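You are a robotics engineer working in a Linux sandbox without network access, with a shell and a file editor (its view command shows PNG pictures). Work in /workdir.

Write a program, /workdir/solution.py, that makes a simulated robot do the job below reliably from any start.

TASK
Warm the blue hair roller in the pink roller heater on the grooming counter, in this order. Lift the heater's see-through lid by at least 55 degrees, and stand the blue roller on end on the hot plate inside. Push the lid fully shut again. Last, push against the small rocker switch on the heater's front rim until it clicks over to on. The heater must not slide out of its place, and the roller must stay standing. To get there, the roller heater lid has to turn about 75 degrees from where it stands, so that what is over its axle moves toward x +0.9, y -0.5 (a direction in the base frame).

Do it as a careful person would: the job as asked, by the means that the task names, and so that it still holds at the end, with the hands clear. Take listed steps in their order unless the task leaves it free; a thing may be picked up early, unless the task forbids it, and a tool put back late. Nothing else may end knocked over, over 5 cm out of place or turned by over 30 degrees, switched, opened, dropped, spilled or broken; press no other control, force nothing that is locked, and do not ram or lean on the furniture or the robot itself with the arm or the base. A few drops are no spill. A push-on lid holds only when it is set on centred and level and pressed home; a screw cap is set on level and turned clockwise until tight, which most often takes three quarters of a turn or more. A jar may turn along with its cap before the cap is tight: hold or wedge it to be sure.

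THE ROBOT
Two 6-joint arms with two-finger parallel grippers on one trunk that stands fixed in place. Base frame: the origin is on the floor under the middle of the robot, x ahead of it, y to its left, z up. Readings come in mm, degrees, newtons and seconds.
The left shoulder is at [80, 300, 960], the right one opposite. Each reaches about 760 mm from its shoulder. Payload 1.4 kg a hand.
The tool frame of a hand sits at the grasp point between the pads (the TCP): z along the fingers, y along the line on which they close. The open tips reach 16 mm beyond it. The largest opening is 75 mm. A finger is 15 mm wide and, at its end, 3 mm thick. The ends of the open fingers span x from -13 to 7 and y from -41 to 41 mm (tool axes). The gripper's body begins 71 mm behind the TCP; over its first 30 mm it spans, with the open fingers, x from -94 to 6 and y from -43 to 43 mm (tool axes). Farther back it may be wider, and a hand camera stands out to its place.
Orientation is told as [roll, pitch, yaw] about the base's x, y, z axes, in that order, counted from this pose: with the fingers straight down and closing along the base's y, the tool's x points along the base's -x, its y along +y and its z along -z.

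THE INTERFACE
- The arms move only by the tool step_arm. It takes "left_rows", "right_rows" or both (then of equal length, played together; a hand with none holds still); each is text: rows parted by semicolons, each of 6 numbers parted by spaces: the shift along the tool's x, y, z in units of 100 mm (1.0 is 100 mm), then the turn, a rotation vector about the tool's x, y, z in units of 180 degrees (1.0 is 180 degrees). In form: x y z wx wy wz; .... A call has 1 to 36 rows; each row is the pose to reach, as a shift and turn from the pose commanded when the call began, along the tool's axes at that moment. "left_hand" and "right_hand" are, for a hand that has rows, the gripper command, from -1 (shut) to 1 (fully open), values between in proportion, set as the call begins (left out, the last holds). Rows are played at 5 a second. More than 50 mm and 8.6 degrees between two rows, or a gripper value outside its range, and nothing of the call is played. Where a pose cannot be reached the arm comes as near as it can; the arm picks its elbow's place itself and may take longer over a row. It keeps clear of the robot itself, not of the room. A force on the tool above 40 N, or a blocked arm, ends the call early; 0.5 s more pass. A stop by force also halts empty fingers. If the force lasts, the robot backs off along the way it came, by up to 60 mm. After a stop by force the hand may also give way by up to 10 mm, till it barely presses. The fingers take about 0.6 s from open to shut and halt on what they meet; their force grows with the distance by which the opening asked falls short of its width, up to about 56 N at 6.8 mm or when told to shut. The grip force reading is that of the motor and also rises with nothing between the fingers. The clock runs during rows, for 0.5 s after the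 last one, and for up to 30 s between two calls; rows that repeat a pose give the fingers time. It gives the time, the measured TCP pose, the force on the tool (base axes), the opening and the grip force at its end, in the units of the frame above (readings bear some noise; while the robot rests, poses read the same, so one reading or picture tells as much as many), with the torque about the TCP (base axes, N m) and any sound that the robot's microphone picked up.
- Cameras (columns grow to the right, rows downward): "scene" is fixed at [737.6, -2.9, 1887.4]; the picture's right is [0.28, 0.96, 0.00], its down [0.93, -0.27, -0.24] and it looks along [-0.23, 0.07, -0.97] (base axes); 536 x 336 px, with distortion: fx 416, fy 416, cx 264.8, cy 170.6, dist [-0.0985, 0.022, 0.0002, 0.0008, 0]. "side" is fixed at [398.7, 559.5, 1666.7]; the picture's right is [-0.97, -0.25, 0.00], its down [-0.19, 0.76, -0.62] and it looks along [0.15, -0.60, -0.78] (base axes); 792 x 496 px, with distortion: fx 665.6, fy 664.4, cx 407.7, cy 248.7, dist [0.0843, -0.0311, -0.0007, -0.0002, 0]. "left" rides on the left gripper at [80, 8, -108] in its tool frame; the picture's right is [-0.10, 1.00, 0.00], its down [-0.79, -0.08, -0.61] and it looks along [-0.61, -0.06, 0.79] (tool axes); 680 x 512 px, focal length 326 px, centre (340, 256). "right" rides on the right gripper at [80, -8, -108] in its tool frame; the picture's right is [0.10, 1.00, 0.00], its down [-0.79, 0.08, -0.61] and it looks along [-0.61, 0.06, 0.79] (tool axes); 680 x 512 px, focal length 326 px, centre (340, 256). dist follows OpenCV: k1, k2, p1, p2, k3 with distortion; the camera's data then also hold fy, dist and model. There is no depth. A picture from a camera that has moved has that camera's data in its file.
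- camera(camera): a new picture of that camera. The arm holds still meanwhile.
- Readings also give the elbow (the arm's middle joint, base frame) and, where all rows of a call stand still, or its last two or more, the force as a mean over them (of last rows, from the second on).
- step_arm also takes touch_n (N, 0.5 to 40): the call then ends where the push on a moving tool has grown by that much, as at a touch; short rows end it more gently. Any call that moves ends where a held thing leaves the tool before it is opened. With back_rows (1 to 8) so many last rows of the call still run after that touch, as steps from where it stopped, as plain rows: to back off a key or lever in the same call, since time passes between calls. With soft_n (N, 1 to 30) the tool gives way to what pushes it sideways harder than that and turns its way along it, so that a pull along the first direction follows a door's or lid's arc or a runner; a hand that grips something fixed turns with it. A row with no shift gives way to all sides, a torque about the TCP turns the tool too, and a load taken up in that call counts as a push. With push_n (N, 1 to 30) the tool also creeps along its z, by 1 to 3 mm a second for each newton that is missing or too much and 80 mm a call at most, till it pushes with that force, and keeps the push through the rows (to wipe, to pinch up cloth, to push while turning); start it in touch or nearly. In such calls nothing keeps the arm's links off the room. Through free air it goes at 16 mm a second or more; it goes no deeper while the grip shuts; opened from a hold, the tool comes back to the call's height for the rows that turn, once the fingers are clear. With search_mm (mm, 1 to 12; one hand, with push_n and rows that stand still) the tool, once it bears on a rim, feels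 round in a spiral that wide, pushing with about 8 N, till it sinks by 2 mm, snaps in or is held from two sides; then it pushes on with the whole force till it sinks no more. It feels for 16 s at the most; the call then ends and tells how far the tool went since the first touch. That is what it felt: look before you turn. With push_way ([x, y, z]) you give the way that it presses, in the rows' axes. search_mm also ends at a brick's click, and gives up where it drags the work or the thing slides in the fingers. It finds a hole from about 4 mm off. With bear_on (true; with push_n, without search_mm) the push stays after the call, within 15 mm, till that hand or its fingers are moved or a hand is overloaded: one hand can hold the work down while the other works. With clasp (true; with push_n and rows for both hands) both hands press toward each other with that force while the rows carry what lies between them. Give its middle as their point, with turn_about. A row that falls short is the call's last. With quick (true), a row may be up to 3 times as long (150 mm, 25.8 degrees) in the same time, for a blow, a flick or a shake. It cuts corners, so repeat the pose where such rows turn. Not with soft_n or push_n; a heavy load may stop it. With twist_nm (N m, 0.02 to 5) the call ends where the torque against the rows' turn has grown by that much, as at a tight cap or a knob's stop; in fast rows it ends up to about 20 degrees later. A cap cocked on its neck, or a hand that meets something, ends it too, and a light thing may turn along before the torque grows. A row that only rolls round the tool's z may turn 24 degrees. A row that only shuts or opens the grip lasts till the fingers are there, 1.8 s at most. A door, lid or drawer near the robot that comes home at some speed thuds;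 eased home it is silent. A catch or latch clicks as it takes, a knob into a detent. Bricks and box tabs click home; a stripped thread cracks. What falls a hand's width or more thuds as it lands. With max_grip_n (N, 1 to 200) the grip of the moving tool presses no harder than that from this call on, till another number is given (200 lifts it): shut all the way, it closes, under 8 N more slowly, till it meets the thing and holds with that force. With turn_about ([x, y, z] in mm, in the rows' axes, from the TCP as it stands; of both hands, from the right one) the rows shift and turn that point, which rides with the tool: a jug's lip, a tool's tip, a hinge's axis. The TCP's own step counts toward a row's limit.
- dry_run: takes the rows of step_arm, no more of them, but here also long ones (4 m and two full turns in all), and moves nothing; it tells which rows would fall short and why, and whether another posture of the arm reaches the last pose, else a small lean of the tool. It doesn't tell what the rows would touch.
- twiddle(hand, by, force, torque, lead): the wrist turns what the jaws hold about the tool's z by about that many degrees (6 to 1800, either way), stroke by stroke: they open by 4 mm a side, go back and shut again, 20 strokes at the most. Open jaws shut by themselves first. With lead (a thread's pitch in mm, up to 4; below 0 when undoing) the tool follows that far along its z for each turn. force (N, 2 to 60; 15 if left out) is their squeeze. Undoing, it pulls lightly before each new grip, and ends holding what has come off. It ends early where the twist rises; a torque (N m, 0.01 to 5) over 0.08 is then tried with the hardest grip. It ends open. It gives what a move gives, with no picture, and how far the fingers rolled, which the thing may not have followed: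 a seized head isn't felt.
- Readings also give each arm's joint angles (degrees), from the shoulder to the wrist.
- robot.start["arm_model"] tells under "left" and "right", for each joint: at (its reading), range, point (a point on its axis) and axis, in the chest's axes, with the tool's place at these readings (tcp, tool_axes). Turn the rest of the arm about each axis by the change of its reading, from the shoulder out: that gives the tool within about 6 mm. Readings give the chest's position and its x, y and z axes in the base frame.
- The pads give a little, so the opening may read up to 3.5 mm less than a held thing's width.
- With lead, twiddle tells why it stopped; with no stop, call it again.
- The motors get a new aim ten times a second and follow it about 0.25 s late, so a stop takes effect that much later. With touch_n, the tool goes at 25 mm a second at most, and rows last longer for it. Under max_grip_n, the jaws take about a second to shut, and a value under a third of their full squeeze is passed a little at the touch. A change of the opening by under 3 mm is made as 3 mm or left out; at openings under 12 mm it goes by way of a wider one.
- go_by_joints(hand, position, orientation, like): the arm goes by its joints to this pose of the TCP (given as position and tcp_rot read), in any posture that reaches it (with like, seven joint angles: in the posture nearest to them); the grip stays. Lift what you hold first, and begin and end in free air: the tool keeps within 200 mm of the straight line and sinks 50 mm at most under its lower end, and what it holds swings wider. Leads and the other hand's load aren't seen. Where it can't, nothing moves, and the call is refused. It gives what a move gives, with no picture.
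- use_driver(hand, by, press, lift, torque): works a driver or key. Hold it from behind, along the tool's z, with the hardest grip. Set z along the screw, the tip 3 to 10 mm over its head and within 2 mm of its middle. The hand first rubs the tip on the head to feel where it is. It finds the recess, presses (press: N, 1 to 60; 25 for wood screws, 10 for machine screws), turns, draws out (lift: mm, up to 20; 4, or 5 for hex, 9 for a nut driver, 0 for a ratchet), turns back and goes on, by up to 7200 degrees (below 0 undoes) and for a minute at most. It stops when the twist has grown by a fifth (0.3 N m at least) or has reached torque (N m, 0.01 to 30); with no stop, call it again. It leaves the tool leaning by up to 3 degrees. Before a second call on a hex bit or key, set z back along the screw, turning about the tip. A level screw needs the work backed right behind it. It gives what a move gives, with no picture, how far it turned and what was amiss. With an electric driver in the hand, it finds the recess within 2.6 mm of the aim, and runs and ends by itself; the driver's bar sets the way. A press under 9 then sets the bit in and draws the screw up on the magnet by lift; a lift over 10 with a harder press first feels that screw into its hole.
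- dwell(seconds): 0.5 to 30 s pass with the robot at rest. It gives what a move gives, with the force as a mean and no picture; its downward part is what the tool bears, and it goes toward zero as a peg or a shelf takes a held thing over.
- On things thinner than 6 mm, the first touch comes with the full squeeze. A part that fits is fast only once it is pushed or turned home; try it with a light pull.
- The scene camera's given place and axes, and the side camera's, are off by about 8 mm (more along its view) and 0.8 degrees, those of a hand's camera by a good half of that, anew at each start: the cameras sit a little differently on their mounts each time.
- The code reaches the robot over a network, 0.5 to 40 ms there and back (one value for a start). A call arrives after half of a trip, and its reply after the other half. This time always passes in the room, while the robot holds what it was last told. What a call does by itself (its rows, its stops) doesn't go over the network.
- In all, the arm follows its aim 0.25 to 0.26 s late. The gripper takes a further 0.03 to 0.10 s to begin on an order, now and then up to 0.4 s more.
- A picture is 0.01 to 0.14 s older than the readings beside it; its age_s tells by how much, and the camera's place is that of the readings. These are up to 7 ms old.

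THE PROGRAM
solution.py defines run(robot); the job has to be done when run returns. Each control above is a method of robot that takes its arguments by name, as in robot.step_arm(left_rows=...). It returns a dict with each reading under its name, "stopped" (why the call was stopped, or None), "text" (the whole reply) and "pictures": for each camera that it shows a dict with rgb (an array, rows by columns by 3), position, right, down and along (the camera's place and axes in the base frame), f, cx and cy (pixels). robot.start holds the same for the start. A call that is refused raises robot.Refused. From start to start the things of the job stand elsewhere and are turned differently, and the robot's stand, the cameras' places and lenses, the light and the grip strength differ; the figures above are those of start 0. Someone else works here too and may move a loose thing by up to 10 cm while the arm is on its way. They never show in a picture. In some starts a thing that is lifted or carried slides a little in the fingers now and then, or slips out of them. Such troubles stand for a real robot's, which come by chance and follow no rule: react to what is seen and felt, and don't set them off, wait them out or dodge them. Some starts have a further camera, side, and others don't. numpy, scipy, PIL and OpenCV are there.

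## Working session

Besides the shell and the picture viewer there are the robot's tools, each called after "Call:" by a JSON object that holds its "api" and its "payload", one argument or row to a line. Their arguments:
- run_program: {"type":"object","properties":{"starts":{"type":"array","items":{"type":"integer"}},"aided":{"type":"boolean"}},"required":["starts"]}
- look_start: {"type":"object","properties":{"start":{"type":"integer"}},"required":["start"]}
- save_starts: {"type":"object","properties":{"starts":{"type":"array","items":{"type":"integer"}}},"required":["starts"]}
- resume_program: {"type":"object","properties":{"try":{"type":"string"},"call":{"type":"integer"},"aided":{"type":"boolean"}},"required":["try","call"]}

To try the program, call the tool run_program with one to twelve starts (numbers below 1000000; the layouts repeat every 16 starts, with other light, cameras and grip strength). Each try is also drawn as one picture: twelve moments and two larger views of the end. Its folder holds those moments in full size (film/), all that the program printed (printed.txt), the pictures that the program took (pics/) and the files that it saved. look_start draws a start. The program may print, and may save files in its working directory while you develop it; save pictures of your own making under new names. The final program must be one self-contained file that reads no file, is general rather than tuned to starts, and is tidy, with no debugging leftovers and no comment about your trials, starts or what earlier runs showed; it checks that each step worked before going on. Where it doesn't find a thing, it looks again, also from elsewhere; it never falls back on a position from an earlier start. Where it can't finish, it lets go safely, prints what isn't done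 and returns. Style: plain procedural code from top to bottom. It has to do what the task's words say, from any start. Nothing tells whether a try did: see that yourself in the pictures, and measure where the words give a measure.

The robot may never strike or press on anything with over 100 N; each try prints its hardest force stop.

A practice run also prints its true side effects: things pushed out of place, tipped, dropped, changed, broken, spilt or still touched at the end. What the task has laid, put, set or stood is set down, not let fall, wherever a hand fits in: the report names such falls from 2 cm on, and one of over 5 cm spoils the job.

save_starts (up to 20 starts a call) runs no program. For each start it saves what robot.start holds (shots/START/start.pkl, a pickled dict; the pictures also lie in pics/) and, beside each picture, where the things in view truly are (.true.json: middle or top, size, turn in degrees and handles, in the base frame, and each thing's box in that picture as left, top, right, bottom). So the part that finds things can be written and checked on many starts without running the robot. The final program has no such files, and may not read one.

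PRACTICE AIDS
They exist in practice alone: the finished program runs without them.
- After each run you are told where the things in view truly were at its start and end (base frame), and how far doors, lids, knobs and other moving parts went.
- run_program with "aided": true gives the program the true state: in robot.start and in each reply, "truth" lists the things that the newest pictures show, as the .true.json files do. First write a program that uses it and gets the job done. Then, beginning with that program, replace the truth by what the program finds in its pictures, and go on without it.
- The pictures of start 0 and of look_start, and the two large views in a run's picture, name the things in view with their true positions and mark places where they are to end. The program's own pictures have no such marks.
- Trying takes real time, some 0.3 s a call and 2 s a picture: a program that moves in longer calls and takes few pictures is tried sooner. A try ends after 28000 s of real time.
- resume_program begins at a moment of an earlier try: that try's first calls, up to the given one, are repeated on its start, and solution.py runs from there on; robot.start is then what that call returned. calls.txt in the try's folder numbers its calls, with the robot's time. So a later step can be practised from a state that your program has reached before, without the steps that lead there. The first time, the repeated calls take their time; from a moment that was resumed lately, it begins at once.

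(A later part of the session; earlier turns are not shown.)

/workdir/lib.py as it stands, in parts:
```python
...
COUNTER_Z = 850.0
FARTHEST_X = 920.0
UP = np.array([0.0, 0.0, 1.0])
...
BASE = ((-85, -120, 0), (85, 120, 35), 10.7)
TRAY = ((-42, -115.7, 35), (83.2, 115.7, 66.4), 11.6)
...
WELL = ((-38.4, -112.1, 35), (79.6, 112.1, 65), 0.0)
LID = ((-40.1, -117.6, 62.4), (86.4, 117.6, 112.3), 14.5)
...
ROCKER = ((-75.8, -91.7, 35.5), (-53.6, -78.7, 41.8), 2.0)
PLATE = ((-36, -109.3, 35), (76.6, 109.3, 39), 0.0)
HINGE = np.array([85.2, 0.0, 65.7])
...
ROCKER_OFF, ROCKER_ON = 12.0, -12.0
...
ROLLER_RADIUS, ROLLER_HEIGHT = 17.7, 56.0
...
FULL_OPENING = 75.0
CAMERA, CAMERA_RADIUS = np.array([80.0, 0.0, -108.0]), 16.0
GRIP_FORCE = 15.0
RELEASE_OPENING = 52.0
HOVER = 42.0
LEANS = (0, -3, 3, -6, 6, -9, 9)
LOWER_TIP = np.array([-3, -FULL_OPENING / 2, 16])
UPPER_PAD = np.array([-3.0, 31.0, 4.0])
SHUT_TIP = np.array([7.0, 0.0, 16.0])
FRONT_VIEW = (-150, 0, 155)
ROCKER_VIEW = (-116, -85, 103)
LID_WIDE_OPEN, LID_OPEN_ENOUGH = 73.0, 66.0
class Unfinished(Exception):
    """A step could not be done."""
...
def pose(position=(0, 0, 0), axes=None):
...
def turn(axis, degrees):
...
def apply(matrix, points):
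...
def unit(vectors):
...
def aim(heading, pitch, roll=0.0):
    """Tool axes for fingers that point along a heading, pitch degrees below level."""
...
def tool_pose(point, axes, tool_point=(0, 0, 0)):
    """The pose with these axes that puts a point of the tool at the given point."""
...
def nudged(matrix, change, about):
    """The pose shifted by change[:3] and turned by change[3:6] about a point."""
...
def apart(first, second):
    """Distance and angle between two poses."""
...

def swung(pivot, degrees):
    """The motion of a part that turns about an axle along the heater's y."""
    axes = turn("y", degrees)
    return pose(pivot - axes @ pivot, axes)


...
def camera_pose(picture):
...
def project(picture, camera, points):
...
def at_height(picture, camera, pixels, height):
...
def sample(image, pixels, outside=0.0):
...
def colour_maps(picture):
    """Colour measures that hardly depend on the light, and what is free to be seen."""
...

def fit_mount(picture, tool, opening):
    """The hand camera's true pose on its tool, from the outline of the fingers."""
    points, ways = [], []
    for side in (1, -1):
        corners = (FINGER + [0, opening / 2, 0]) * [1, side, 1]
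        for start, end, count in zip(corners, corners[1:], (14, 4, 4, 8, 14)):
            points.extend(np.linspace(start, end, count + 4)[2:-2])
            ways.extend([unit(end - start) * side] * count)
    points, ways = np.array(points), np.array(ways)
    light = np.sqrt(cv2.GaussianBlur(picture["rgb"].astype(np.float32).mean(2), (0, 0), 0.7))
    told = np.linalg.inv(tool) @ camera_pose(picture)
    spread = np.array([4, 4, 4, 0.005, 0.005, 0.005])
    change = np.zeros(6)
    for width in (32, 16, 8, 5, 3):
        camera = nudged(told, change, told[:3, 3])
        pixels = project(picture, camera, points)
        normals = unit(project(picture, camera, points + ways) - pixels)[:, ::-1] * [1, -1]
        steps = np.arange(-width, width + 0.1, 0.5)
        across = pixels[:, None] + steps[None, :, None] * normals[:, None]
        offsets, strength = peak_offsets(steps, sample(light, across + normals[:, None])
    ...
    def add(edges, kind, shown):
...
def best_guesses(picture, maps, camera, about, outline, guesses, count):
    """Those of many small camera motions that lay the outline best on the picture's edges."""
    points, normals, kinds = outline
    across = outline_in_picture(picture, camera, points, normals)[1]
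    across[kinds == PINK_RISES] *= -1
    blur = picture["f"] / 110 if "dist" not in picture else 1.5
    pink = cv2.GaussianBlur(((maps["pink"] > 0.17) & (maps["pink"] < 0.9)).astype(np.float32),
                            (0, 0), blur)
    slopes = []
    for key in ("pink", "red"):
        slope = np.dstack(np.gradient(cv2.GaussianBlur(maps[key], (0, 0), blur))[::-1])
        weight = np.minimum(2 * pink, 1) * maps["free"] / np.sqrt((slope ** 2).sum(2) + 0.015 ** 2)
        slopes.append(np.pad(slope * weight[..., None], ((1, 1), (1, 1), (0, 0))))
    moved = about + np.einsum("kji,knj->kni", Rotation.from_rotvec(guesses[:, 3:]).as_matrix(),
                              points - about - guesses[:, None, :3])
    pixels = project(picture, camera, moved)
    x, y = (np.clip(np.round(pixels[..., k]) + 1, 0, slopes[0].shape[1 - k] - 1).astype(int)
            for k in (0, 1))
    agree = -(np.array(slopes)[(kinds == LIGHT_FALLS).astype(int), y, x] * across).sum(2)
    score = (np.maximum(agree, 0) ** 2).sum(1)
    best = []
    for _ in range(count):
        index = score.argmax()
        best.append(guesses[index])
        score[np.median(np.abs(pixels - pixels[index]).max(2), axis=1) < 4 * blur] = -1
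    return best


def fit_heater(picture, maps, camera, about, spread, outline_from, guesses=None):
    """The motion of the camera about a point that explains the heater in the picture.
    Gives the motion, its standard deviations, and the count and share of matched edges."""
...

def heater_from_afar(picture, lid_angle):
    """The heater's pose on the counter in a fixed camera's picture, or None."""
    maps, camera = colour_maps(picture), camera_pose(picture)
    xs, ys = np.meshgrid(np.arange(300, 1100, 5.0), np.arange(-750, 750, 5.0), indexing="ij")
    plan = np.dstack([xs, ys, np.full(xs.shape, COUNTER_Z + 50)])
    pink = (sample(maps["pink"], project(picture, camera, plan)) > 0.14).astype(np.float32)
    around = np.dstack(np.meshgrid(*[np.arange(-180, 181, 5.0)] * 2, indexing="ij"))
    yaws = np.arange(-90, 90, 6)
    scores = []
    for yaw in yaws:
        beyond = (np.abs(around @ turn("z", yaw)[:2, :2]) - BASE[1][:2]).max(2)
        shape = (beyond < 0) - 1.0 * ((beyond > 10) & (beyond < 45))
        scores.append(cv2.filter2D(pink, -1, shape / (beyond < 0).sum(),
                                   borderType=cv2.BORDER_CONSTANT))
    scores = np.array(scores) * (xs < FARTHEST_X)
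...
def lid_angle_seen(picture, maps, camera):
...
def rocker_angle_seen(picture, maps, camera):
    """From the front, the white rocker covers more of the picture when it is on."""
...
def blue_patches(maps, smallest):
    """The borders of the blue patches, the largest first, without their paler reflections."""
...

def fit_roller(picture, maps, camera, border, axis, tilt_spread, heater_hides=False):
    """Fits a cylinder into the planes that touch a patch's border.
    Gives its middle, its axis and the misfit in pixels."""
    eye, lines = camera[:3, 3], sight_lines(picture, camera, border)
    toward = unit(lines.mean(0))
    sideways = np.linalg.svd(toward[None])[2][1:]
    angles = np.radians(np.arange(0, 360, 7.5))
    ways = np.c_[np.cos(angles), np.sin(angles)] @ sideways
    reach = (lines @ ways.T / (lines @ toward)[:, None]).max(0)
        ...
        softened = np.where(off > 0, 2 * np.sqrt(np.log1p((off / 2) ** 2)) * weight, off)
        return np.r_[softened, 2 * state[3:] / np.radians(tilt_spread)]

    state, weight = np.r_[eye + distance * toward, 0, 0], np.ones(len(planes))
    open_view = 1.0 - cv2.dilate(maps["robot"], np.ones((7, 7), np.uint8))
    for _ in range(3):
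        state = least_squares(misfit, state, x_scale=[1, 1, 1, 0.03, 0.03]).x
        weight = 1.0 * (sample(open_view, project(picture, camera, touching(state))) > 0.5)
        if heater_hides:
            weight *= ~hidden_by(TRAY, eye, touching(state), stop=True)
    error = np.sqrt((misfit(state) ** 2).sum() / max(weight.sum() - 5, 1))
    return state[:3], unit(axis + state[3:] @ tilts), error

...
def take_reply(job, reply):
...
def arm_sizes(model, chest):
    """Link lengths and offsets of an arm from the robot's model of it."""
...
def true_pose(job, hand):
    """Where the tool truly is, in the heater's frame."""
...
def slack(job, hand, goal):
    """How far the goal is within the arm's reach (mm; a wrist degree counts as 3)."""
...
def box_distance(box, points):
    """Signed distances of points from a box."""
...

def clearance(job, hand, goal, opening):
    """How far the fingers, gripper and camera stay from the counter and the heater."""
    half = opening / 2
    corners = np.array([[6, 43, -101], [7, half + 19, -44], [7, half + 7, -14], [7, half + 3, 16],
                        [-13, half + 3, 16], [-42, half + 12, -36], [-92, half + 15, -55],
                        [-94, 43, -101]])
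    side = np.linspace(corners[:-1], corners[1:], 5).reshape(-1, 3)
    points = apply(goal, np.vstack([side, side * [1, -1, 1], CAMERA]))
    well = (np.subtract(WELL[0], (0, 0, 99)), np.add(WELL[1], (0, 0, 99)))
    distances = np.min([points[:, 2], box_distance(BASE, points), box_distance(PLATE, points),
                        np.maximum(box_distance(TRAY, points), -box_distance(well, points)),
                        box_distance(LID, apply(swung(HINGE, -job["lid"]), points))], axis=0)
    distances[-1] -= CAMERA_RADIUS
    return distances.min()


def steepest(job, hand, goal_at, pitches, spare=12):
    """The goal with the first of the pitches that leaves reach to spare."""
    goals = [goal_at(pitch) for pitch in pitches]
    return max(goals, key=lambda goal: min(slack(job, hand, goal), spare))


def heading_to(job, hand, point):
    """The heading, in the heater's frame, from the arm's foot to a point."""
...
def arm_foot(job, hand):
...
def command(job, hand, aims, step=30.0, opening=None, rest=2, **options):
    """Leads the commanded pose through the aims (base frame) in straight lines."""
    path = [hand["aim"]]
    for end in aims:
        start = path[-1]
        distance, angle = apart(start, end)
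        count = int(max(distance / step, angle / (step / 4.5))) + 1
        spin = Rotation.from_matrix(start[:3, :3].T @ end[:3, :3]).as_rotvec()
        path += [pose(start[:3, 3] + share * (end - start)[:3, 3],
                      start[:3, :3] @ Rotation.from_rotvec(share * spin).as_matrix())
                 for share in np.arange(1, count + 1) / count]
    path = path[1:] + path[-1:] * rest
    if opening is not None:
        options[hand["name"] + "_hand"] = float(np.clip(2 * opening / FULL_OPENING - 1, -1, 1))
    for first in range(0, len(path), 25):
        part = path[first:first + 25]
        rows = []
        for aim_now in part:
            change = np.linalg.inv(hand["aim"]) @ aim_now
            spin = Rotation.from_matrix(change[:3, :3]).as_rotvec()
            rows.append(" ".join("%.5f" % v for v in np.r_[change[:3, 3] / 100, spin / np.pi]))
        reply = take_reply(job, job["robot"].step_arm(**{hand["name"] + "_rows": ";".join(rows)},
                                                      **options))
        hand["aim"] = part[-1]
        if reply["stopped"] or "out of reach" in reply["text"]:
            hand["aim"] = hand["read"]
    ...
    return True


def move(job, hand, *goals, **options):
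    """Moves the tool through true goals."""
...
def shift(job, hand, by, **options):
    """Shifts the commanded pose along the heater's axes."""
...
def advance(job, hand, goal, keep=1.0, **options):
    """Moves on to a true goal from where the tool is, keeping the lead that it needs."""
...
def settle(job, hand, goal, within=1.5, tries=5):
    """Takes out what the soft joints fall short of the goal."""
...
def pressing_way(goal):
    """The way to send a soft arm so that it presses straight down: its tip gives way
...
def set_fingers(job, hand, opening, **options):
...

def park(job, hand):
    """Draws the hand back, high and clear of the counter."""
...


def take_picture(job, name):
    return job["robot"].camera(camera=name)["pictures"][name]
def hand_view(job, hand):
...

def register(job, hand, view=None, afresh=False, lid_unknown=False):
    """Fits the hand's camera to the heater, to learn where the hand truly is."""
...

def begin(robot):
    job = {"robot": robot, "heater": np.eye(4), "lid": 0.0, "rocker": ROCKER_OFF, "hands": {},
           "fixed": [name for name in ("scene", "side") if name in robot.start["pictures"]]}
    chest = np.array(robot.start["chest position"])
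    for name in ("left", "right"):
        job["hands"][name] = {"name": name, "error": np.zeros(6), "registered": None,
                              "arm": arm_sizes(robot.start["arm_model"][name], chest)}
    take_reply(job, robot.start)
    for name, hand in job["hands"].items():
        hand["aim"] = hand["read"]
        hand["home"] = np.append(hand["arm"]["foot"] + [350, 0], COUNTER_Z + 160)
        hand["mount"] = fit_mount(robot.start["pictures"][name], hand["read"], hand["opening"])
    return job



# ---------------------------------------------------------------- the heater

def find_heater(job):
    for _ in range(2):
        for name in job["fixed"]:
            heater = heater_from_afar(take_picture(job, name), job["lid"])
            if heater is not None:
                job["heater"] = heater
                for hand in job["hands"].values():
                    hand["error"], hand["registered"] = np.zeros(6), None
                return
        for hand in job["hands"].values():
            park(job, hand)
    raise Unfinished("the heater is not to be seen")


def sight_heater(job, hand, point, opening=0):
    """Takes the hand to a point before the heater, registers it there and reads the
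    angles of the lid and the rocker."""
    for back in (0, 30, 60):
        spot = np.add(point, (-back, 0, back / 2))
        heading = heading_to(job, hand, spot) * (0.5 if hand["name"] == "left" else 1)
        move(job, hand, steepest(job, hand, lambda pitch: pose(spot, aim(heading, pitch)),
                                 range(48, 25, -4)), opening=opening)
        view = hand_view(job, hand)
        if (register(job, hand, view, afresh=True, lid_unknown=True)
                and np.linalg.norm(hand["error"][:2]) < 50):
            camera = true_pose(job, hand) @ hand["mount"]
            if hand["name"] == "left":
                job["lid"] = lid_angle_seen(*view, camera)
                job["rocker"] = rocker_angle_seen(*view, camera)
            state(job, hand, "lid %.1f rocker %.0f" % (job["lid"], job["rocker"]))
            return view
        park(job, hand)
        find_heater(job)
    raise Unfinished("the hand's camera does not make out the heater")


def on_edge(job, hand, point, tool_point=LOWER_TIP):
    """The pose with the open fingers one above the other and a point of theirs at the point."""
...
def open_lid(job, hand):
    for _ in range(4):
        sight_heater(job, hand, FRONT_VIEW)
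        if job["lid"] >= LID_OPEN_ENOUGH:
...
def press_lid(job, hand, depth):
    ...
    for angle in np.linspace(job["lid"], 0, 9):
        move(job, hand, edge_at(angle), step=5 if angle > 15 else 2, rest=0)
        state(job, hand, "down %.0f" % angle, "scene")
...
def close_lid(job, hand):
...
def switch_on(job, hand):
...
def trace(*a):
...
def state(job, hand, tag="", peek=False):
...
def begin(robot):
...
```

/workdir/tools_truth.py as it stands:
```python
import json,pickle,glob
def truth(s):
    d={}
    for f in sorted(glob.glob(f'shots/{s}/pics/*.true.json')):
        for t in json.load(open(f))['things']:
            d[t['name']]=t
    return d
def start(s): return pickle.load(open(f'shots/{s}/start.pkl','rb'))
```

View /workdir/v/a.png

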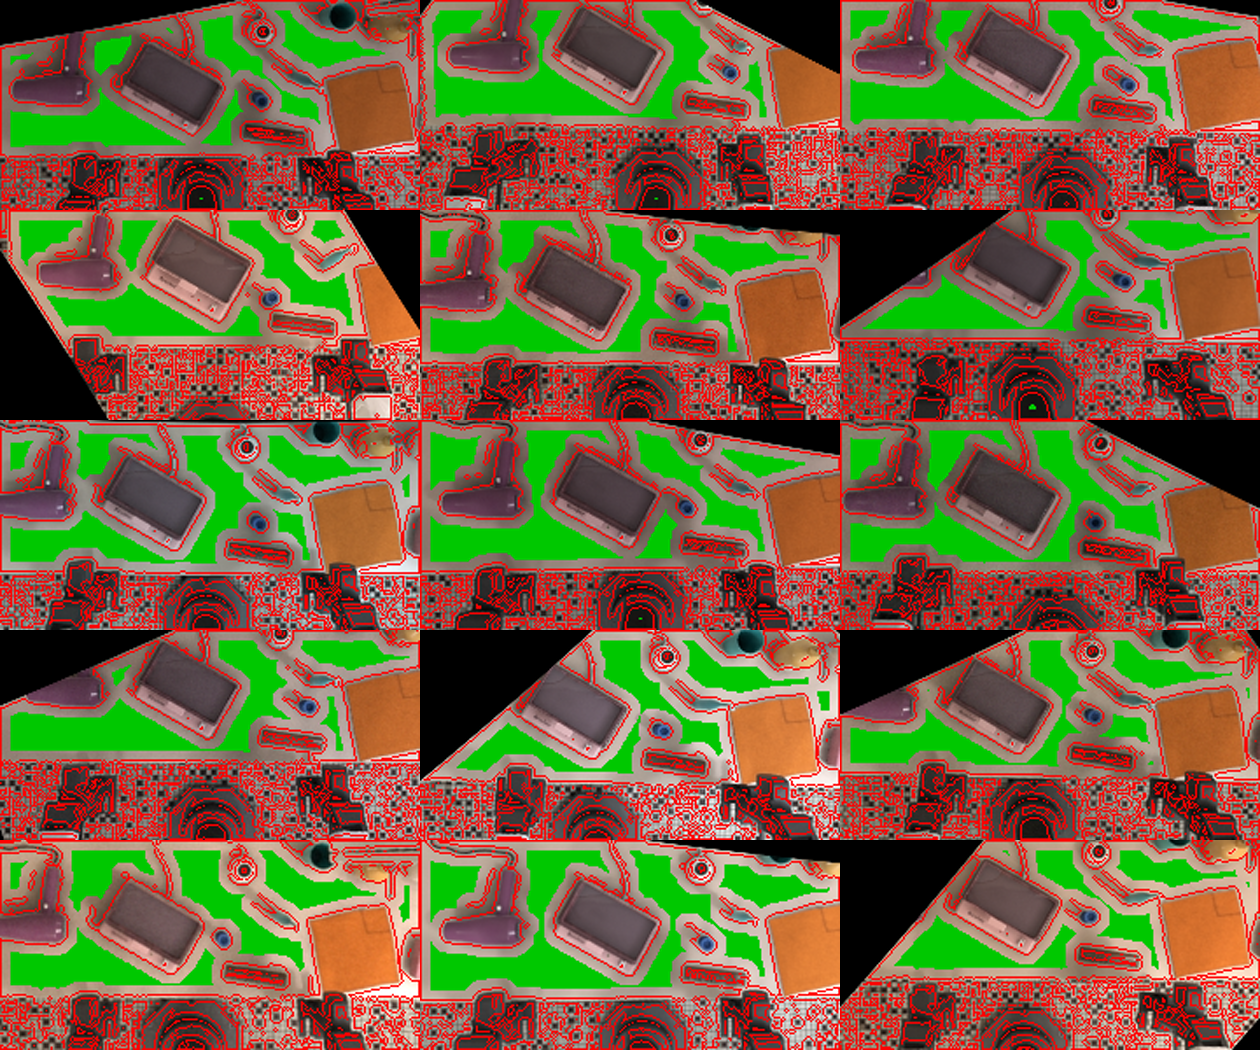

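```bash
cd /workdir && python3 - <<'E'
import re
def sub(path,old,new,count=1):
    s=open(path).read(); assert old in s,(path,old[:60]); open(path,'w').write(s.replace(old,new,count))

# ---- head
sub('src/a_head.py','''GRIP_FORCE = 15.0
RELEASE_OPENING = 52.0
HOVER = 42.0
LEANS = (0, -3, 3, -6, 6, -9, 9)
''','''GRIP_FORCE = 15.0
FINGER_ROOM = 18.0
HOVER, TRAVEL_HEIGHT = 42.0, 120.0
LEANS = (0, -3, 3, -6, 6, -9, 9)
POOR_MERIT = -35.0
''')
sub('src/a_head.py','''FRONT_VIEW = (-150, 0, 155)
''','''HEATER_VIEW = {"left": (-150, 0, 155), "right": (-130, -200, 150)}
''')
sub('src/a_head.py','''def swung(pivot, degrees):''','''def poses_along(stops, step):
    """Poses on straight lines from the first stop through the others, at most a step apart."""
    path = []
    for start, end in zip(stops, stops[1:]):
        distance, angle = apart(start, end)
        count = int(max(distance / step, angle / (step / 4.5))) + 1
        spin = Rotation.from_matrix(start[:3, :3].T @ end[:3, :3]).as_rotvec()
        path += [pose(start[:3, 3] + share * (end - start)[:3, 3],
                      start[:3, :3] @ Rotation.from_rotvec(share * spin).as_matrix())
                 for share in np.arange(1, count + 1) / count]
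    return path


def swung(pivot, degrees):''')

# ---- vision
sub('src/b_vision.py','''def heater_from_afar(picture, lid_angle):
    """The heater's pose on the counter in a fixed camera's picture, or None."""
    maps, camera = colour_maps(picture), camera_pose(picture)
    xs, ys = np.meshgrid(np.arange(300, 1100, 5.0), np.arange(-750, 750, 5.0), indexing="ij")
    plan = np.dstack([xs, ys, np.full(xs.shape, COUNTER_Z + 50)])
    pink = (sample(maps["pink"], project(picture, camera, plan)) > 0.14).astype(np.float32)
''','''def counter_plan(height):
    """A grid of points 5 mm apart, at a height over the counter (base frame)."""
    xs, ys = np.meshgrid(np.arange(300, 1100, 5.0), np.arange(-750, 750, 5.0), indexing="ij")
    return np.dstack([xs, ys, np.full(xs.shape, COUNTER_Z + height)])


def heater_from_afar(picture, maps, camera, lid_angle):
    """The heater's pose on the counter in an overview, or None."""
    plan = counter_plan(50)
    xs, ys = plan[..., 0], plan[..., 1]
    pink = (sample(maps["pink"], project(picture, camera, plan)) > 0.14).astype(np.float32)
''')
sub('src/b_vision.py','''    return best



def counter_plan''','''    return best


def counter_plan''')
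s=open('src/b_vision.py').read().rstrip('\n')+'\n'
s+='''

def roller_places(picture, maps, camera):
    """Places of blue things of the roller's size in an overview, the likeliest first."""
    found = []
    for border in blue_patches(maps, 40):
        middle = (border.min(0) + border.max(0)) / 2
        place = at_height(picture, camera, middle, COUNTER_Z + ROLLER_HEIGHT / 2)[0]
        size = (np.sqrt(cv2.contourArea(cv2.convexHull(border.astype(np.float32))))
                * np.linalg.norm(place - camera[:3, 3]) / picture["f"])
        trace("blue", place, size)
        if NEAREST_X < place[0] < FARTHEST_X and abs(place[1]) < 650 and 22 < size < 70:
            found.append((abs(size - 40), place))
    return [place for _, place in sorted(found, key=lambda entry: entry[0])]


def tall_things(picture, maps, camera):
    """The feet and radii of the teal toothbrush and beaker in an overview."""
    teal = (maps["teal"] > np.median(maps["teal"]) + 0.28) & (maps["blue"] < 0.3)
    under_camera, things = np.append(camera[:2, 3], COUNTER_Z), []
    for border in cv2.findContours(teal.astype(np.uint8), cv2.RETR_EXTERNAL, cv2.CHAIN_APPROX_NONE)[0]:
        outline = at_height(picture, camera, border[:, 0], COUNTER_Z) - under_camera
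        radius = np.clip(min(cv2.minAreaRect(outline[:, :2].astype(np.float32))[1]) / 2, 14, 45)
        foot = (under_camera + outline[np.linalg.norm(outline, axis=1).argmin()]
                + radius * unit(outline.mean(0)))
        if len(border) > 25 and NEAREST_X < foot[0] < FARTHEST_X + 50:
            things.append((foot, radius))
    return things


def bare_spots(picture, maps, camera):
    """Points of the counter where nothing lies, and the room around each."""
    plan = counter_plan(0)
    pixels = project(picture, camera, plan)
    even = ((np.hypot(*np.gradient(sample(maps["light"], pixels))) < 0.09)
            & (np.abs(sample(maps["pink"], pixels, 1)) < 0.11)
            & (np.abs(sample(maps["teal"], pixels) - np.median(maps["teal"])) < 0.2))
    labels = cv2.connectedComponents(even.astype(np.uint8), connectivity=4)[1]
    counter = labels == np.bincount(labels[even], minlength=1).argmax()
    room = 5 * cv2.distanceTransform((counter & even).astype(np.uint8), cv2.DIST_L2, 5)[::3, ::3]
    return plan[::3, ::3][room > 30], room[room > 30]
'''
open('src/b_vision.py','w').write(s)
sub('src/a_head.py','FARTHEST_X = 920.0','NEAREST_X, FARTHEST_X = 430.0, 920.0')

# ---- arm
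s=open('src/c_arm.py').read()
a=s.index('def clearance('); b=s.index('def steepest(')
s=s[:a]+'''def clearance(job, goal, opening):
    """How far the fingers, gripper, wrist and camera stay from the counter and what is on it."""
    half = opening / 2
    corners = np.array([[0, 0, 16], [7, half + 3, 16], [7, half + 7, -14], [7, half + 19, -44],
                        [6, 43, -101], [-44, 45, -170], [-94, 43, -101], [-92, half + 15, -55],
                        [-42, half + 12, -36], [-13, half + 3, 16], [-6, 0, 16]])
    side = np.linspace(corners[:-1], corners[1:], 8).reshape(-1, 3)
    points = apply(goal, np.vstack([side, side * [1, -1, 1], CAMERA]))
    well = (np.subtract(WELL[0], (0, 0, 99)), np.add(WELL[1], (0, 0, 99)))
    distances = np.min(
        [points[:, 2], box_distance(BASE, points), box_distance(PLATE, points),
         box_distance(ROCKER, points) - 5,
         np.maximum(box_distance(TRAY, points), -box_distance(well, points)),
         box_distance(LID, apply(swung(HINGE, -job["lid"]), points))]
        + [np.linalg.norm((points - foot)[:, :2], axis=1) - radius - 10 for foot, radius in job["tall"]],
        axis=0)
    distances[-1] -= CAMERA_RADIUS
    return distances.min()


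'''+s[b:]
a=s.index('    path = [hand["aim"]]\n'); b=s.index('    if opening is not None:')
s=s[:a]+'''    path = poses_along([hand["aim"], *aims], step) + [aims[-1]] * rest
'''+s[b:]
a=s.index('def park('); b=s.index('def take_picture(')
s=s[:a]+'''def travel(job, hand, goal, **options):
    """Moves to a true goal by way of two raised stops, drawn back as far as it takes to keep clear."""
    def stop(tool, back):
        toward_arm = unit(arm_foot(job, hand) - tool[:2, 3])
        return pose(np.append(back * toward_arm, max(TRAVEL_HEIGHT - tool[2, 3], 0))) @ tool

    def cost(stops):
        return sum(3 + max(20 - clearance(job, tool, opening), 0) ** 2
                   + max(8 - slack(job, hand, tool), 0) ** 2 for tool in poses_along([here, *stops], 25))

    here, opening = true_pose(job, hand), max(hand["opening"], options.get("opening") or 0)
    ways = [(stop(here, first), stop(goal, last), goal)
            for first, last in itertools.product((0, 40, 90, 140), repeat=2)]
    return move(job, hand, *min(ways, key=cost), **options)


def park(job, hand, heading=0, height=160):
    """Draws the hand back, high and clear of the counter."""
    place = np.append(hand["arm"]["foot"], COUNTER_Z + height) + 350 * turn("z", heading)[:, 0]
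    goal = np.linalg.inv(job["heater"]) @ pose(place, aim(heading, 65))
    travel(job, hand, nudged(goal, hand["error"], goal[:3, 3]))


'''+s[b:]
a=s.index('def register(')
s=s[:a]+'''def overviews(job):
    """Pictures of the counter with their colour maps and cameras (base frame): those of
    the fixed cameras, then, for as long as more are asked for, those of the hands."""
    for name in job["fixed"]:
        picture = take_picture(job, name)
        yield picture, colour_maps(picture), camera_pose(picture)
    for name, headings in (("right", (15, 35, -15)), ("left", (-20, 5))):
        hand = job["hands"][name]
        for heading in headings:
            park(job, hand, heading, 270)
            picture, maps = hand_view(job, hand)
            camera = job["heater"] @ true_pose(job, hand) @ hand["mount"]
            park(job, hand)
            yield picture, maps, camera


'''+s[a:]
a=s.index('def begin(')
s=s[:a]+'''def begin(robot):
    """What is known of the robot and of the job before anything moves."""
    job = {"robot": robot, "heater": pose(COUNTER_Z * UP), "lid": 0.0, "rocker": ROCKER_OFF,
           "tall": [], "hands": {},
           "fixed": [name for name in ("scene", "side") if name in robot.start["pictures"]]}
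    chest = np.array(robot.start["chest position"])
    for name in ("left", "right"):
        job["hands"][name] = {"name": name, "error": np.zeros(6), "registered": None, "held": None,
                              "arm": arm_sizes(robot.start["arm_model"][name], chest)}
    take_reply(job, robot.start)
    for hand in job["hands"].values():
        hand["aim"] = hand["read"]
    return job


def get_ready(job, hand):
    """Parks the hand and learns how its camera sits."""
    picture = job["robot"].start["pictures"][hand["name"]]
    told = np.linalg.inv(hand["read"]) @ camera_pose(picture)
    mount = fit_mount(picture, told, hand["opening"])
    park(job, hand)
    if mount is None:
        mount = fit_mount(take_picture(job, hand["name"]), told, hand["opening"])
    hand["mount"] = told if mount is None else mount
'''
open('src/c_arm.py','w').write(s)
sub('src/b_vision.py','def fit_mount(picture, tool, opening):','def fit_mount(picture, told, opening):')
sub('src/b_vision.py','''    told = np.linalg.inv(tool) @ camera_pose(picture)
''','')

# ---- lid
s=open('src/d_lid.py').read()
a=s.index('def find_heater('); b=s.index('def on_edge(')
s=s[:a]+'''def find_heater(job):
    for overview in overviews(job):
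        heater = heater_from_afar(*overview, job["lid"])
        if heater is not None:
            job["heater"], job["tall"] = heater, []
            for hand in job["hands"].values():
                hand["error"], hand["registered"] = np.zeros(6), None
            return
    raise Unfinished("the heater is not to be seen")


def sight_heater(job, hand, point=None):
    """Takes the hand to a point before the heater and registers it there. The left hand,
    its fingers shut out of the way, also reads the angles of the lid and the rocker."""
    left = hand["name"] == "left"
    for back in (0, 30, 60):
        spot = np.add(point or HEATER_VIEW[hand["name"]], (-back, 0, back / 2))
        heading = heading_to(job, hand, spot) * (0.5 if left else 1)
        move(job, hand, steepest(job, hand, lambda pitch: pose(spot, aim(heading, pitch)),
                                 range(48, 25, -4)), opening=0 if left else FULL_OPENING)
        view = hand_view(job, hand)
        if (register(job, hand, view, afresh=True, lid_unknown=True)
                and np.linalg.norm(hand["error"][:2]) < 70):
            camera = true_pose(job, hand) @ hand["mount"]
            if left:
                job["lid"] = lid_angle_seen(*view, camera)
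                job["rocker"] = rocker_angle_seen(*view, camera)
            state(job, hand, "lid %.1f rocker %.0f" % (job["lid"], job["rocker"]))
            return view
        park(job, hand)
        find_heater(job)
    raise Unfinished("the hand's camera does not make out the heater")


'''+s[b:]
s=s.replace('sight_heater(job, hand, FRONT_VIEW)','sight_heater(job, hand)')
s=s.replace('step=5 if angle > 15 else 2','step=5 if angle > 15 else 1')
open('src/d_lid.py','w').write(s)
E
cat > src/e_roller.py <<'E'


# ---------------------------------------------------------------- the roller: where to take and put it

def best_placing(job, hand, held, leans=(0,)):
    """The best pose that stands the roller on the plate, and its merit.
    held is the roller's middle and axis in the tool's axes."""
    middle, axis = held
    best, most = None, -np.inf
    for x, y, lean in itertools.product(range(-6, 21, 6), range(-80, 41, 10), leans):
        spot = np.array([x, y, PLATE[1][2] + ROLLER_HEIGHT / 2])
        merit = 10 - abs(y) / 12 - abs(x - 19) / 8 - lean ** 2 / 6
        if merit < most:
            continue
        axes = aim(heading_to(job, hand, spot), 30)
        axes = Rotation.align_vectors([UP], [axes @ axis])[0].as_matrix() @ axes @ turn("y", lean)
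        goal = tool_pose(spot, axes, middle)
        reach = slack(job, hand, pose(HOVER * UP) @ goal)
        room = min(clearance(job, pose(rise * UP) @ goal, 2 * ROLLER_RADIUS + FINGER_ROOM)
                   for rise in (0, HOVER))
        merit += sum(2 * min(spare - 10, 0) + min(spare - 20, 0) / 4 for spare in (reach, room))
        if merit > most:
            best, most = goal, merit
    return best, most


def best_laying(job, hand, held):
    """The best pose that lays the roller on the bare counter near the arm, slantwise, so
    that it can be taken in a grip that stands it up. None if there is no room."""
    middle, axis = held
    spots, room = job["bare"]
    distances = np.linalg.norm(spots[:, :2] - arm_foot(job, hand), axis=1)
    merits = np.minimum(room - 50, 0) / 2 + np.minimum(540 - distances, 0) / 4
    here = true_pose(job, hand)
    best, most = None, 3 * POOR_MERIT
    for index, slant, roll in itertools.product(np.argsort(-merits)[:12], (65, 115, -65, -115),
                                                range(-45, 46, 15)):
        spot = spots[index] + ROLLER_RADIUS * UP
        way = turn("z", heading_to(job, hand, spot) + slant)[:, 0]
        level = Rotation.align_vectors([way, -UP], [axis, UP], weights=[1000, 1])[0]
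        goal = tool_pose(spot, (Rotation.from_rotvec(way * np.radians(roll)) * level).as_matrix(), middle)
        reach = min(slack(job, hand, pose(rise * UP) @ goal) for rise in (0, HOVER))
        merit = (merits[index] + 2 * min(reach - 15, 0) - apart(here, goal)[1] / 10
                 + 2 * min(clearance(job, goal, release_opening(hand)) - 8, 0))
        if merit > most:
            best, most = goal, merit
    trace("laying", most)
    return best


def possible_grips(job, hand, middle, axis):
    """Poses within reach that take the roller by its side or its ends, with their merits."""
    lying = abs(axis[2]) < 0.7
    outward = heading_to(job, hand, middle)
    for heading, pitch, sign, by_ends in itertools.product(
            range(-45, 46, 15), range(23, 91, 3), (1, -1), {False, lying}):
        fingers = aim(outward + heading, pitch)[:, 2]
        across = np.cross(axis, fingers)
        if np.linalg.norm(across) < 0.4 or (by_ends and abs(axis @ fingers) > 0.2):
            continue
        closing = sign * (axis if by_ends else unit(across))
        axes = np.column_stack([unit(np.cross(closing, fingers)), closing, fingers])
        axes[:, 2] = np.cross(axes[:, 0], closing)
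        upper_end = -axis if axis @ axes[:, 0] > 0 else axis
        opening = FULL_OPENING if by_ends else 2 * (ROLLER_RADIUS + 12)
        for rise, depth in itertools.product((0,) if by_ends else range(2, 19, 4), (5, 10)):
            goal = tool_pose(middle + rise * upper_end, axes, (0, 0, depth))
            reach = slack(job, hand, goal)
            room = clearance(job, goal, opening) if reach > 0 else -1
            if room > 0:
                yield {"goal": goal, "opening": opening, "by_ends": by_ends,
                       "held": (apply(np.linalg.inv(goal), middle), axes.T @ upper_end),
                       "merit": (2 * min(reach - 15, 0) + 2 * min(room - 8, 0)
                                 - rise / 3 - abs(heading) / 8 - (depth - 5))}


def best_grip(job, hand, middle, axis):
    """The grip that does best at taking the roller and then standing it on the plate, or None."""
    best, most, placings = None, 3 * POOR_MERIT, {}
    for grip in sorted(possible_grips(job, hand, middle, axis), key=lambda grip: -grip["merit"]):
        if grip["merit"] + max([*placings.values(), 5]) < most:
            break
        onward = POOR_MERIT - 5
        if not grip["by_ends"] and -0.85 < grip["held"][1][2] < 0:
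            kind = tuple(np.round(np.r_[grip["held"][0] / 3, grip["held"][1] * 20]))
            if kind not in placings:
                placings[kind] = best_placing(job, hand, grip["held"], LEANS[:1])[1]
            onward = max(onward, placings[kind])
        if grip["merit"] + onward > most:
            best, most = grip, grip["merit"] + onward
    trace("grip", most, len(placings), *((best["merit"], best["by_ends"], *best["held"], best["goal"][:3, 2]) if best else ()))
    return best


# ---------------------------------------------------------------- the roller: taking and putting

def sight_roller(job, hand, near, view=None, axis=None, within=150):
    """The roller's middle and axis as the hand's camera sees them, or None."""
    picture, maps = view or hand_view(job, hand)
    camera = true_pose(job, hand) @ hand["mount"]
    guesses = [(UP, 3)] + [(turn("z", yaw)[0], 20) for yaw in range(0, 180, 30)]
    if axis is not None:
        guesses = [(axis, 15)]
    best, least = None, 1.5
    for border in blue_patches(maps, 300)[:4]:
        for guess, spread in guesses:
            middle, seen_axis, error = fit_roller(picture, maps, camera, border, guess, spread)
            if error < least and np.linalg.norm(middle - near) < within:
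                best, least = (middle, seen_axis), error
    trace("roller", *(best or ()), least)
    return best


def over_plate(point, margin=0.0):
    return bool(np.all(np.abs(point[:2] - np.add(*PLATE[:2])[:2] / 2)
                       < np.subtract(PLATE[1], PLATE[0])[:2] / 2 - margin))


def stands_on_plate(roller):
    return (roller is not None and abs(roller[1][2]) > 0.95 and over_plate(roller[0], ROLLER_RADIUS)
            and abs(roller[0][2] - PLATE[1][2] - ROLLER_HEIGHT / 2) < 15)


def look_at(job, hand, place):
    """Takes the hand's camera before a place; gives the roller as it is seen there, or None."""
    heading = heading_to(job, hand, place)
    goals = [pose(place * [1, 1, 0] - back * turn("z", heading + swing)[:, 0] + height * UP,
                  aim(heading + swing, pitch))
             for swing in (0, -25, 25) for back in (80, 110, 140) for height in (118, 150)
             for pitch in range(50, 25, -5)]
    travel(job, hand, max(goals, key=lambda goal: min(slack(job, hand, goal), 12)
                          + min(clearance(job, goal, FULL_OPENING), 30)), opening=FULL_OPENING)
    return sight_roller(job, hand, place)


def find_roller(job):
    """Gives a hand that has the roller in sight, the roller's middle and axis, and a grip
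    for it, unless it stands on the plate already."""
    to_heater, trouble = np.linalg.inv(job["heater"]), "the roller is not to be seen"
    for overview in overviews(job):
        job["tall"] = [(apply(to_heater, foot), radius) for foot, radius in tall_things(*overview)]
        spots, room = bare_spots(*overview)
        job["bare"] = apply(to_heater, spots), room
        for place in apply(to_heater, np.reshape(roller_places(*overview), (-1, 3))):
            distances = {name: np.linalg.norm(place[:2] - arm_foot(job, hand))
                         for name, hand in job["hands"].items()}
            for name in sorted(distances, key=distances.get):
                hand = job["hands"][name]
                if distances[name] > ARM_REACH:
                    break
                sight_heater(job, hand)
                roller = look_at(job, hand, place)
                if stands_on_plate(roller):
                    return hand, roller, None
                if roller is not None:
                    grip, trouble = best_grip(job, hand, *roller), "no hand can take the roller"
                    if grip is not None:
                        return hand, roller, grip
                park(job, hand)
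    raise Unfinished(trouble)


def holds_roller(hand):
    return hand["held"] is not None and 24 < hand["opening"] < ROLLER_HEIGHT + 6


def release_opening(hand):
    return min(hand["opening"] + FINGER_ROOM, FULL_OPENING)


def check_hold(job, hand, view=None):
    """Looks how the roller lies in the fingers now; whether it is still there."""
    tool, seen = true_pose(job, hand), None
    if holds_roller(hand):
        middle, axis = hand["held"]
        seen = sight_roller(job, hand, apply(tool, middle), view, tool[:3, :3] @ axis, within=35)
    else:
        hand["held"] = None
    if seen is not None:
        hand["held"] = apply(np.linalg.inv(tool), seen[0]), tool[:3, :3].T @ seen[1]
        trace("held", *hand["held"])
    return hand["held"] is not None


def pick_roller(job, hand, roller, grip):
    """Closes in on the roller, looking again at each stop, and lifts it; whether it is held."""
    goal, (middle, axis) = grip["goal"], roller
    for back in (65, 27, 0):
        stop = goal @ pose((0, 0, -back))
        if back > 50:
            travel(job, hand, stop, step=20, opening=grip["opening"])
        else:
            move(job, hand, stop, step=15)
        settle(job, hand, stop, within=3 if back else 2, tries=1 if back else 4)
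        seen = sight_roller(job, hand, middle, within=30 if back > 50 else 15)
        state(job, hand, "approach")
        if seen is None or abs(seen[1] @ axis) < 0.9:
            move(job, hand, goal @ pose((0, 0, -65)), step=15)
            return False
        seen_axis = seen[1] * np.sign(seen[1] @ axis)
        goal = nudged(goal, np.r_[seen[0] - middle, np.cross(axis, seen_axis) * UP], middle)
        middle, axis = seen[0], seen_axis
    move(job, hand, goal, step=5, rest=0) if False else None
    settle(job, hand, goal, within=2, tries=2)
    set_fingers(job, hand, 0, max_grip_n=GRIP_FORCE)
    hand["taken_at"] = true_pose(job, hand)
    hand["held"] = apply(np.linalg.inv(hand["taken_at"]), middle), grip["held"][1]
    state(job, hand, "gripped", "scene")
    shift(job, hand, 50 * UP, step=12)
    state(job, hand, "lifted")
    return check_hold(job, hand)


def set_down(job, hand, goal):
    """Lowers the held roller at the goal until it bears, lets go and backs off."""
    middle = hand["held"][0]
    advance(job, hand, pose(14 * UP) @ goal, step=8)
    for _ in range(12):
        before = true_pose(job, hand)
        short = apply(goal, middle) - apply(before, middle)
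        near = short[2] > -5
        state(job, hand, "lower %.1f" % -short[2], "scene")
        shift(job, hand, 5 * pressing_way(goal) if near else np.append(np.clip(0.7 * short[:2], -3, 3), -5),
              step=5, rest=0)
        stalled = before[2, 3] - true_pose(job, hand)[2, 3] < 1
        if not holds_roller(hand) or (stalled and (near or (hand["read"] - hand["aim"])[2, 3] > 22)):
            break
    tool = true_pose(job, hand)
    state(job, hand, "down", "scene")
    set_fingers(job, hand, release_opening(hand))
    hand["held"] = None
    state(job, hand, "released", "scene")
    shift(job, hand, -40 * tool[:3, 2] + 20 * UP, step=10, rest=0)
    move(job, hand, pose(-70 * tool[:3, 2] + 40 * UP) @ tool, step=20)
    return apply(tool, middle)


def put_at(job, hand, goal):
    """Carries the held roller over the goal and sets it down there."""
    travel(job, hand, pose(HOVER * UP) @ goal, step=20)
    if check_hold(job, hand):
        set_down(job, hand, goal)


def place_roller(job, hand):
    """Carries the held roller to the plate and sets it down; gives it as it is seen then.
    Held so that it cannot be stood up, it is laid down for a better grip instead."""
    goal, merit = best_placing(job, hand, hand["held"], LEANS)
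    trace("placing", merit, goal[:3, 3], goal[:3, 2])
    if merit < POOR_MERIT:
        laying = best_laying(job, hand, hand["held"])
        return put_at(job, hand, hand["taken_at"] if laying is None else laying)
    hover = pose(HOVER * UP) @ goal
    before_heater = pose(-100 * unit(goal[:3, 2] * [1, 1, 0]) + 25 * UP) @ hover
    if not over_plate(true_pose(job, hand)[:3, 3], -30):
        travel(job, hand, before_heater, step=20)
        view = hand_view(job, hand)
        known = register(job, hand, view, afresh=True)
        if not check_hold(job, hand, view):
            return None
        if not known:
            return put_at(job, hand, hand["taken_at"])
        state(job, hand, "carry")
    move(job, hand, hover, step=20)
    view = hand_view(job, hand)
    register(job, hand, view)
    if not check_hold(job, hand, view):
        return None
    goal = best_placing(job, hand, hand["held"], LEANS)[0]
    middle = set_down(job, hand, goal)
    view = hand_view(job, hand)
    register(job, hand, view)
    state(job, hand, "left standing")
    return sight_roller(job, hand, middle, view)


def load_roller(job):
    for _ in range(8):
        hand, roller, grip = find_roller(job)
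        if grip is not None:
            roller = place_roller(job, hand) if pick_roller(job, hand, roller, grip) else None
        park(job, hand)
        if stands_on_plate(roller):
            return roller
    raise Unfinished("the roller does not stand on the hot plate")


def run(robot):
    job = begin(robot)
    left = job["hands"]["left"]
    try:
        for hand in job["hands"].values():
            get_ready(job, hand)
        find_heater(job)
        open_lid(job, left)
        load_roller(job)
        close_lid(job, left)
        switch_on(job, left)
    except Unfinished as trouble:
        print("Not done:", trouble)
E
sed -i '/if False else None/d' src/e_roller.py
python3 - <<'E'
def sub(path,old,new,count=1):
    s=open(path).read(); assert old in s,(path,old[:60]); open(path,'w').write(s.replace(old,new,count))
sub('/workdir/src/b_vision.py',', tilt_spread, heater_hides=False):',', tilt_spread):')
sub('/workdir/src/b_vision.py','''        if heater_hides:
            weight *= ~hidden_by''','''        weight *= ~hidden_by''')
sub('/workdir/src/a_head.py','GRIP_FORCE = 15.0','ARM_REACH = 790.0\nGRIP_FORCE = 15.0')
E
python3 build.py dev lib.py && cat > t33.py <<'E'
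from lib import *
import lib,time
from tools_truth import *
out=[]
lib.trace=lambda *a:out.append([np.round(v,2).tolist() if isinstance(v,(np.ndarray,float,np.floating)) else v for v in a])
class R:
    def camera(s,camera): return {'pictures':s.start['pictures']}
for s in range(100,116):
    r=R(); r.start=start(s); T=truth(s); job=begin(r); h=job['hands']['right']
    job['heater']=pose((*T['roller heater']['centre'][:2],850),turn('z',-30)); job['lid']=75; B=np.linalg.inv(job['heater'])
    job['tall']=[(apply(B,(*T['electric toothbrush']['centre'][:2],850)),14)]
    t=time.time(); g=best_grip(job,h,apply(B,T['blue hair roller']['centre']),UP); t=time.time()-t
    goal,m=best_placing(job,h,g['held'],LEANS)
    print(s,round(t,1),out[-1][1:],apply(goal,g['held'][0]).round(),round(m))
E
python3 t33.py
```

```text
100 3.7 [-3.72, 77, -4.67, False, [12.24, 0.0, 11.79], [-0.87, 0.0, -0.48], [0.61, 0.62, -0.48]] [  6. -60.  67.] 1
101 3.9 [-6.17, 84, -6.74, False, [16.18, -0.0, 12.89], [-0.9, 0.0, -0.44], [0.76, 0.48, -0.44]] [ 12. -60.  67.] 1
102 5.1 [-14.36, 102, -6.74, False, [16.18, -0.0, 12.89], [-0.9, 0.0, -0.44], [0.69, 0.57, -0.44]] [  6. -80.  67.] -3
103 4.2 [-6.17, 88, -6.74, False, [16.18, 0.0, 12.89], [-0.9, 0.0, -0.44], [0.64, 0.64, -0.44]] [ 12. -60.  67.] 1
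104 4.0 [-6.93, 88, -6.74, False, [16.18, 0.0, 12.89], [-0.9, 0.0, -0.44], [0.62, 0.65, -0.44]] [  6. -80.  67.] 0
105 3.5 [-14.81, 73, -6.74, False, [16.18, -0.0, 12.89], [-0.9, 0.0, -0.44], [0.69, 0.57, -0.44]] [  6. -80.  67.] -3
106 4.3 [-6.94, 97, -6.74, False, [16.18, 0.0, 12.89], [-0.9, 0.0, -0.44], [0.62, 0.66, -0.44]] [  6. -80.  67.] 0
107 2.6 [-1.3, 55, -4.67, False, [12.24, 0.0, 11.79], [-0.87, 0.0, -0.48], [0.63, 0.6, -0.48]] [  6. -30.  67.] 3
108 3.6 [-3.71, 77, -4.67, False, [12.24, 0.0, 11.79], [-0.87, 0.0, -0.48], [0.6, 0.64, -0.48]] [  6. -60.  67.] 1
109 4.1 [-6.17, 85, -6.74, False, [16.18, 0.0, 12.89], [-0.9, 0.0, -0.44], [0.76, 0.48, -0.44]] [ 12. -60.  67.] 1
110 5.6 [-6.95, 96, -6.74, False, [16.18, 0.0, 12.89], [-0.9, 0.0, -0.44], [0.57, 0.69, -0.44]] [  6. -80.  67.] 0
111 3.9 [-6.97, 81, -6.74, False, [16.18, 0.0, 12.89], [-0.9, 0.0, -0.44], [0.6, 0.67, -0.44]] [  6. -80.  67.] 0
112 3.6 [-6.94, 74, -6.74, False, [16.18, 0.0, 12.89], [-0.9, 0.0, -0.44], [0.53, 0.73, -0.44]] [  6. -80.  67.] 0
113 3.8 [-1.31, 57, -4.67, False, [12.24, 0.0, 11.79], [-0.87, 0.0, -0.48], [0.68, 0.55, -0.48]] [  6. -30.  67.] 3
114 3.1 [-14.5, 61, -6.74, False, [16.18, 0.0, 12.89], [-0.9, 0.0, -0.44], [0.63, 0.64, -0.44]] [  6. -80.  67.] -3
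115 3.7 [-3.69, 77, -4.67, False, [12.24, 0.0, 11.79], [-0.87, 0.0, -0.48], [0.66, 0.58, -0.48]] [  6. -60.  67.] 1
```

```bash
cd /workdir && cat > t34.py <<'E'
from lib import *
import lib,time,sys
from tools_truth import *
out=[]
lib.trace=lambda *a:out.append(a)
class R:
    def camera(s,camera): return {'pictures':s.start['pictures']}
s=int(sys.argv[1])
r=R(); r.start=start(s); T=truth(s); job=begin(r)
job['heater']=pose((*T['roller heater']['centre'][:2],850),turn('z',-30)); job['lid']=75; B=np.linalg.inv(job['heater'])
job['tall']=[(apply(B,(*T['electric toothbrush']['centre'][:2],850)),14)]
print(T['roller heater']['centre'])
for name,p in [('right',(-60,-170,17.7)),('right',(20,-170,17.7)),('right',(0,-250,17.7)),('right',(80,-220,17.7)),('right',(130,-200,17.7)),('right',(10,-70,56.7)),('left',(10,-70,56.7)),('left',(20,0,56.7)),('left',(-15,-60,56.7)),('left',(-130,-60,17.7))]:
    h=job['hands'][name]; row=[]; p=np.array(p)
    for yaw in range(0,180,30):
        t=time.time(); g=best_grip(job,h,p,turn('z',yaw)[:,0]); t=time.time()-t
        row.append('none' if g is None else '%d/%d%s(%.0fs)'%(out[-1][1],g['merit'],'E' if g['by_ends'] else '',t))
    print(name,p[:2],round(np.linalg.norm(p[:2]-arm_foot(job,h))),*row,flush=True)
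E
(python3 t34.py 104 > v/o1.txt &) ; python3 t34.py 102; sleep 5; cat v/o1.txt
```

```text
[717.0, 108.0, 882.0]
right [ -60. -170.] 596 -21/-25(1s) -49/-9(0s) -45/-5(0s) -49/-9(0s) -20/-23(1s) -45/-5E(1s)
right [  20. -170.] 640 -48/-8E(0s) -54/-14(0s) -51/-11(0s) -57/-17(0s) -46/-6E(1s) -45/-5E(1s)
right [   0. -250.] 565 -48/-8E(1s) -48/-8(1s) -48/-8(0s) -50/-10E(1s) -19/-22(2s) -23/-27(2s)
right [  80. -220.] 641 -61/-21E(0s) -47/-7(1s) -47/-7(0s) -63/-23(1s) -45/-5E(1s) -45/-5E(1s)
right [ 130. -200.] 691 none -67/-27(0s) -65/-25(0s) none -60/-20E(0s) -63/-23E(0s)
right [ 10. -70.] 718 none none none none none none
left [ 10. -70.] 681 -58/-18(0s) -65/-25(0s) -64/-24E(0s) none none -67/-27(0s)
left [20.  0.] 704 -49/-9(0s) -66/-26(0s) none -44/-4E(0s) -60/-20E(0s) none
left [-15. -60.] 658 -60/-20(0s) -62/-22(0s) none -54/-14E(0s) none -67/-27(0s)
left [-130.  -60.] 545 -47/-7(0s) -47/-7(0s) -48/-8E(1s) -14/-22(2s) -12/-19(4s) -51/-11(1s)
[667.0, 158.0, 882.0]
right [ -60. -170.] 580 -18/-23(2s) -50/-10E(0s) -47/-7(0s) -51/-11(1s) -40/-45(2s) -42/-31(1s)
right [  20. -170.] 617 -32/-34(2s) -49/-9(0s) -45/-5(0s) -49/-9(0s) -35/-38(1s) -45/-5E(1s)
right [   0. -250.] 539 -19/-22(1s) -48/-8E(1s) -45/-5(0s) -49/-9(1s) -12/-17(3s) -19/-24(2s)
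right [  80. -220.] 610 -48/-8E(1s) -51/-11(0s) -51/-11(0s) -53/-13E(0s) -46/-6E(1s) -45/-5E(1s)
right [ 130. -200.] 657 -77/-37E(1s) -52/-12(0s) -52/-12(0s) -62/-22(0s) -46/-6E(1s) -45/-5E(1s)
right [ 10. -70.] 701 none none none none none none
left [ 10. -70.] 617 -51/-11(0s) -53/-13(0s) -62/-22(0s) none none -57/-17(0s)
left [20.  0.] 642 -48/-8(0s) -48/-8(0s) -62/-22E(0s) -44/-4E(1s) -47/-7E(1s) -62/-22(0s)
left [-15. -60.] 594 -50/-10(0s) -59/-19(0s) -67/-27(0s) -46/-6E(1s) none -63/-23(1s)
```

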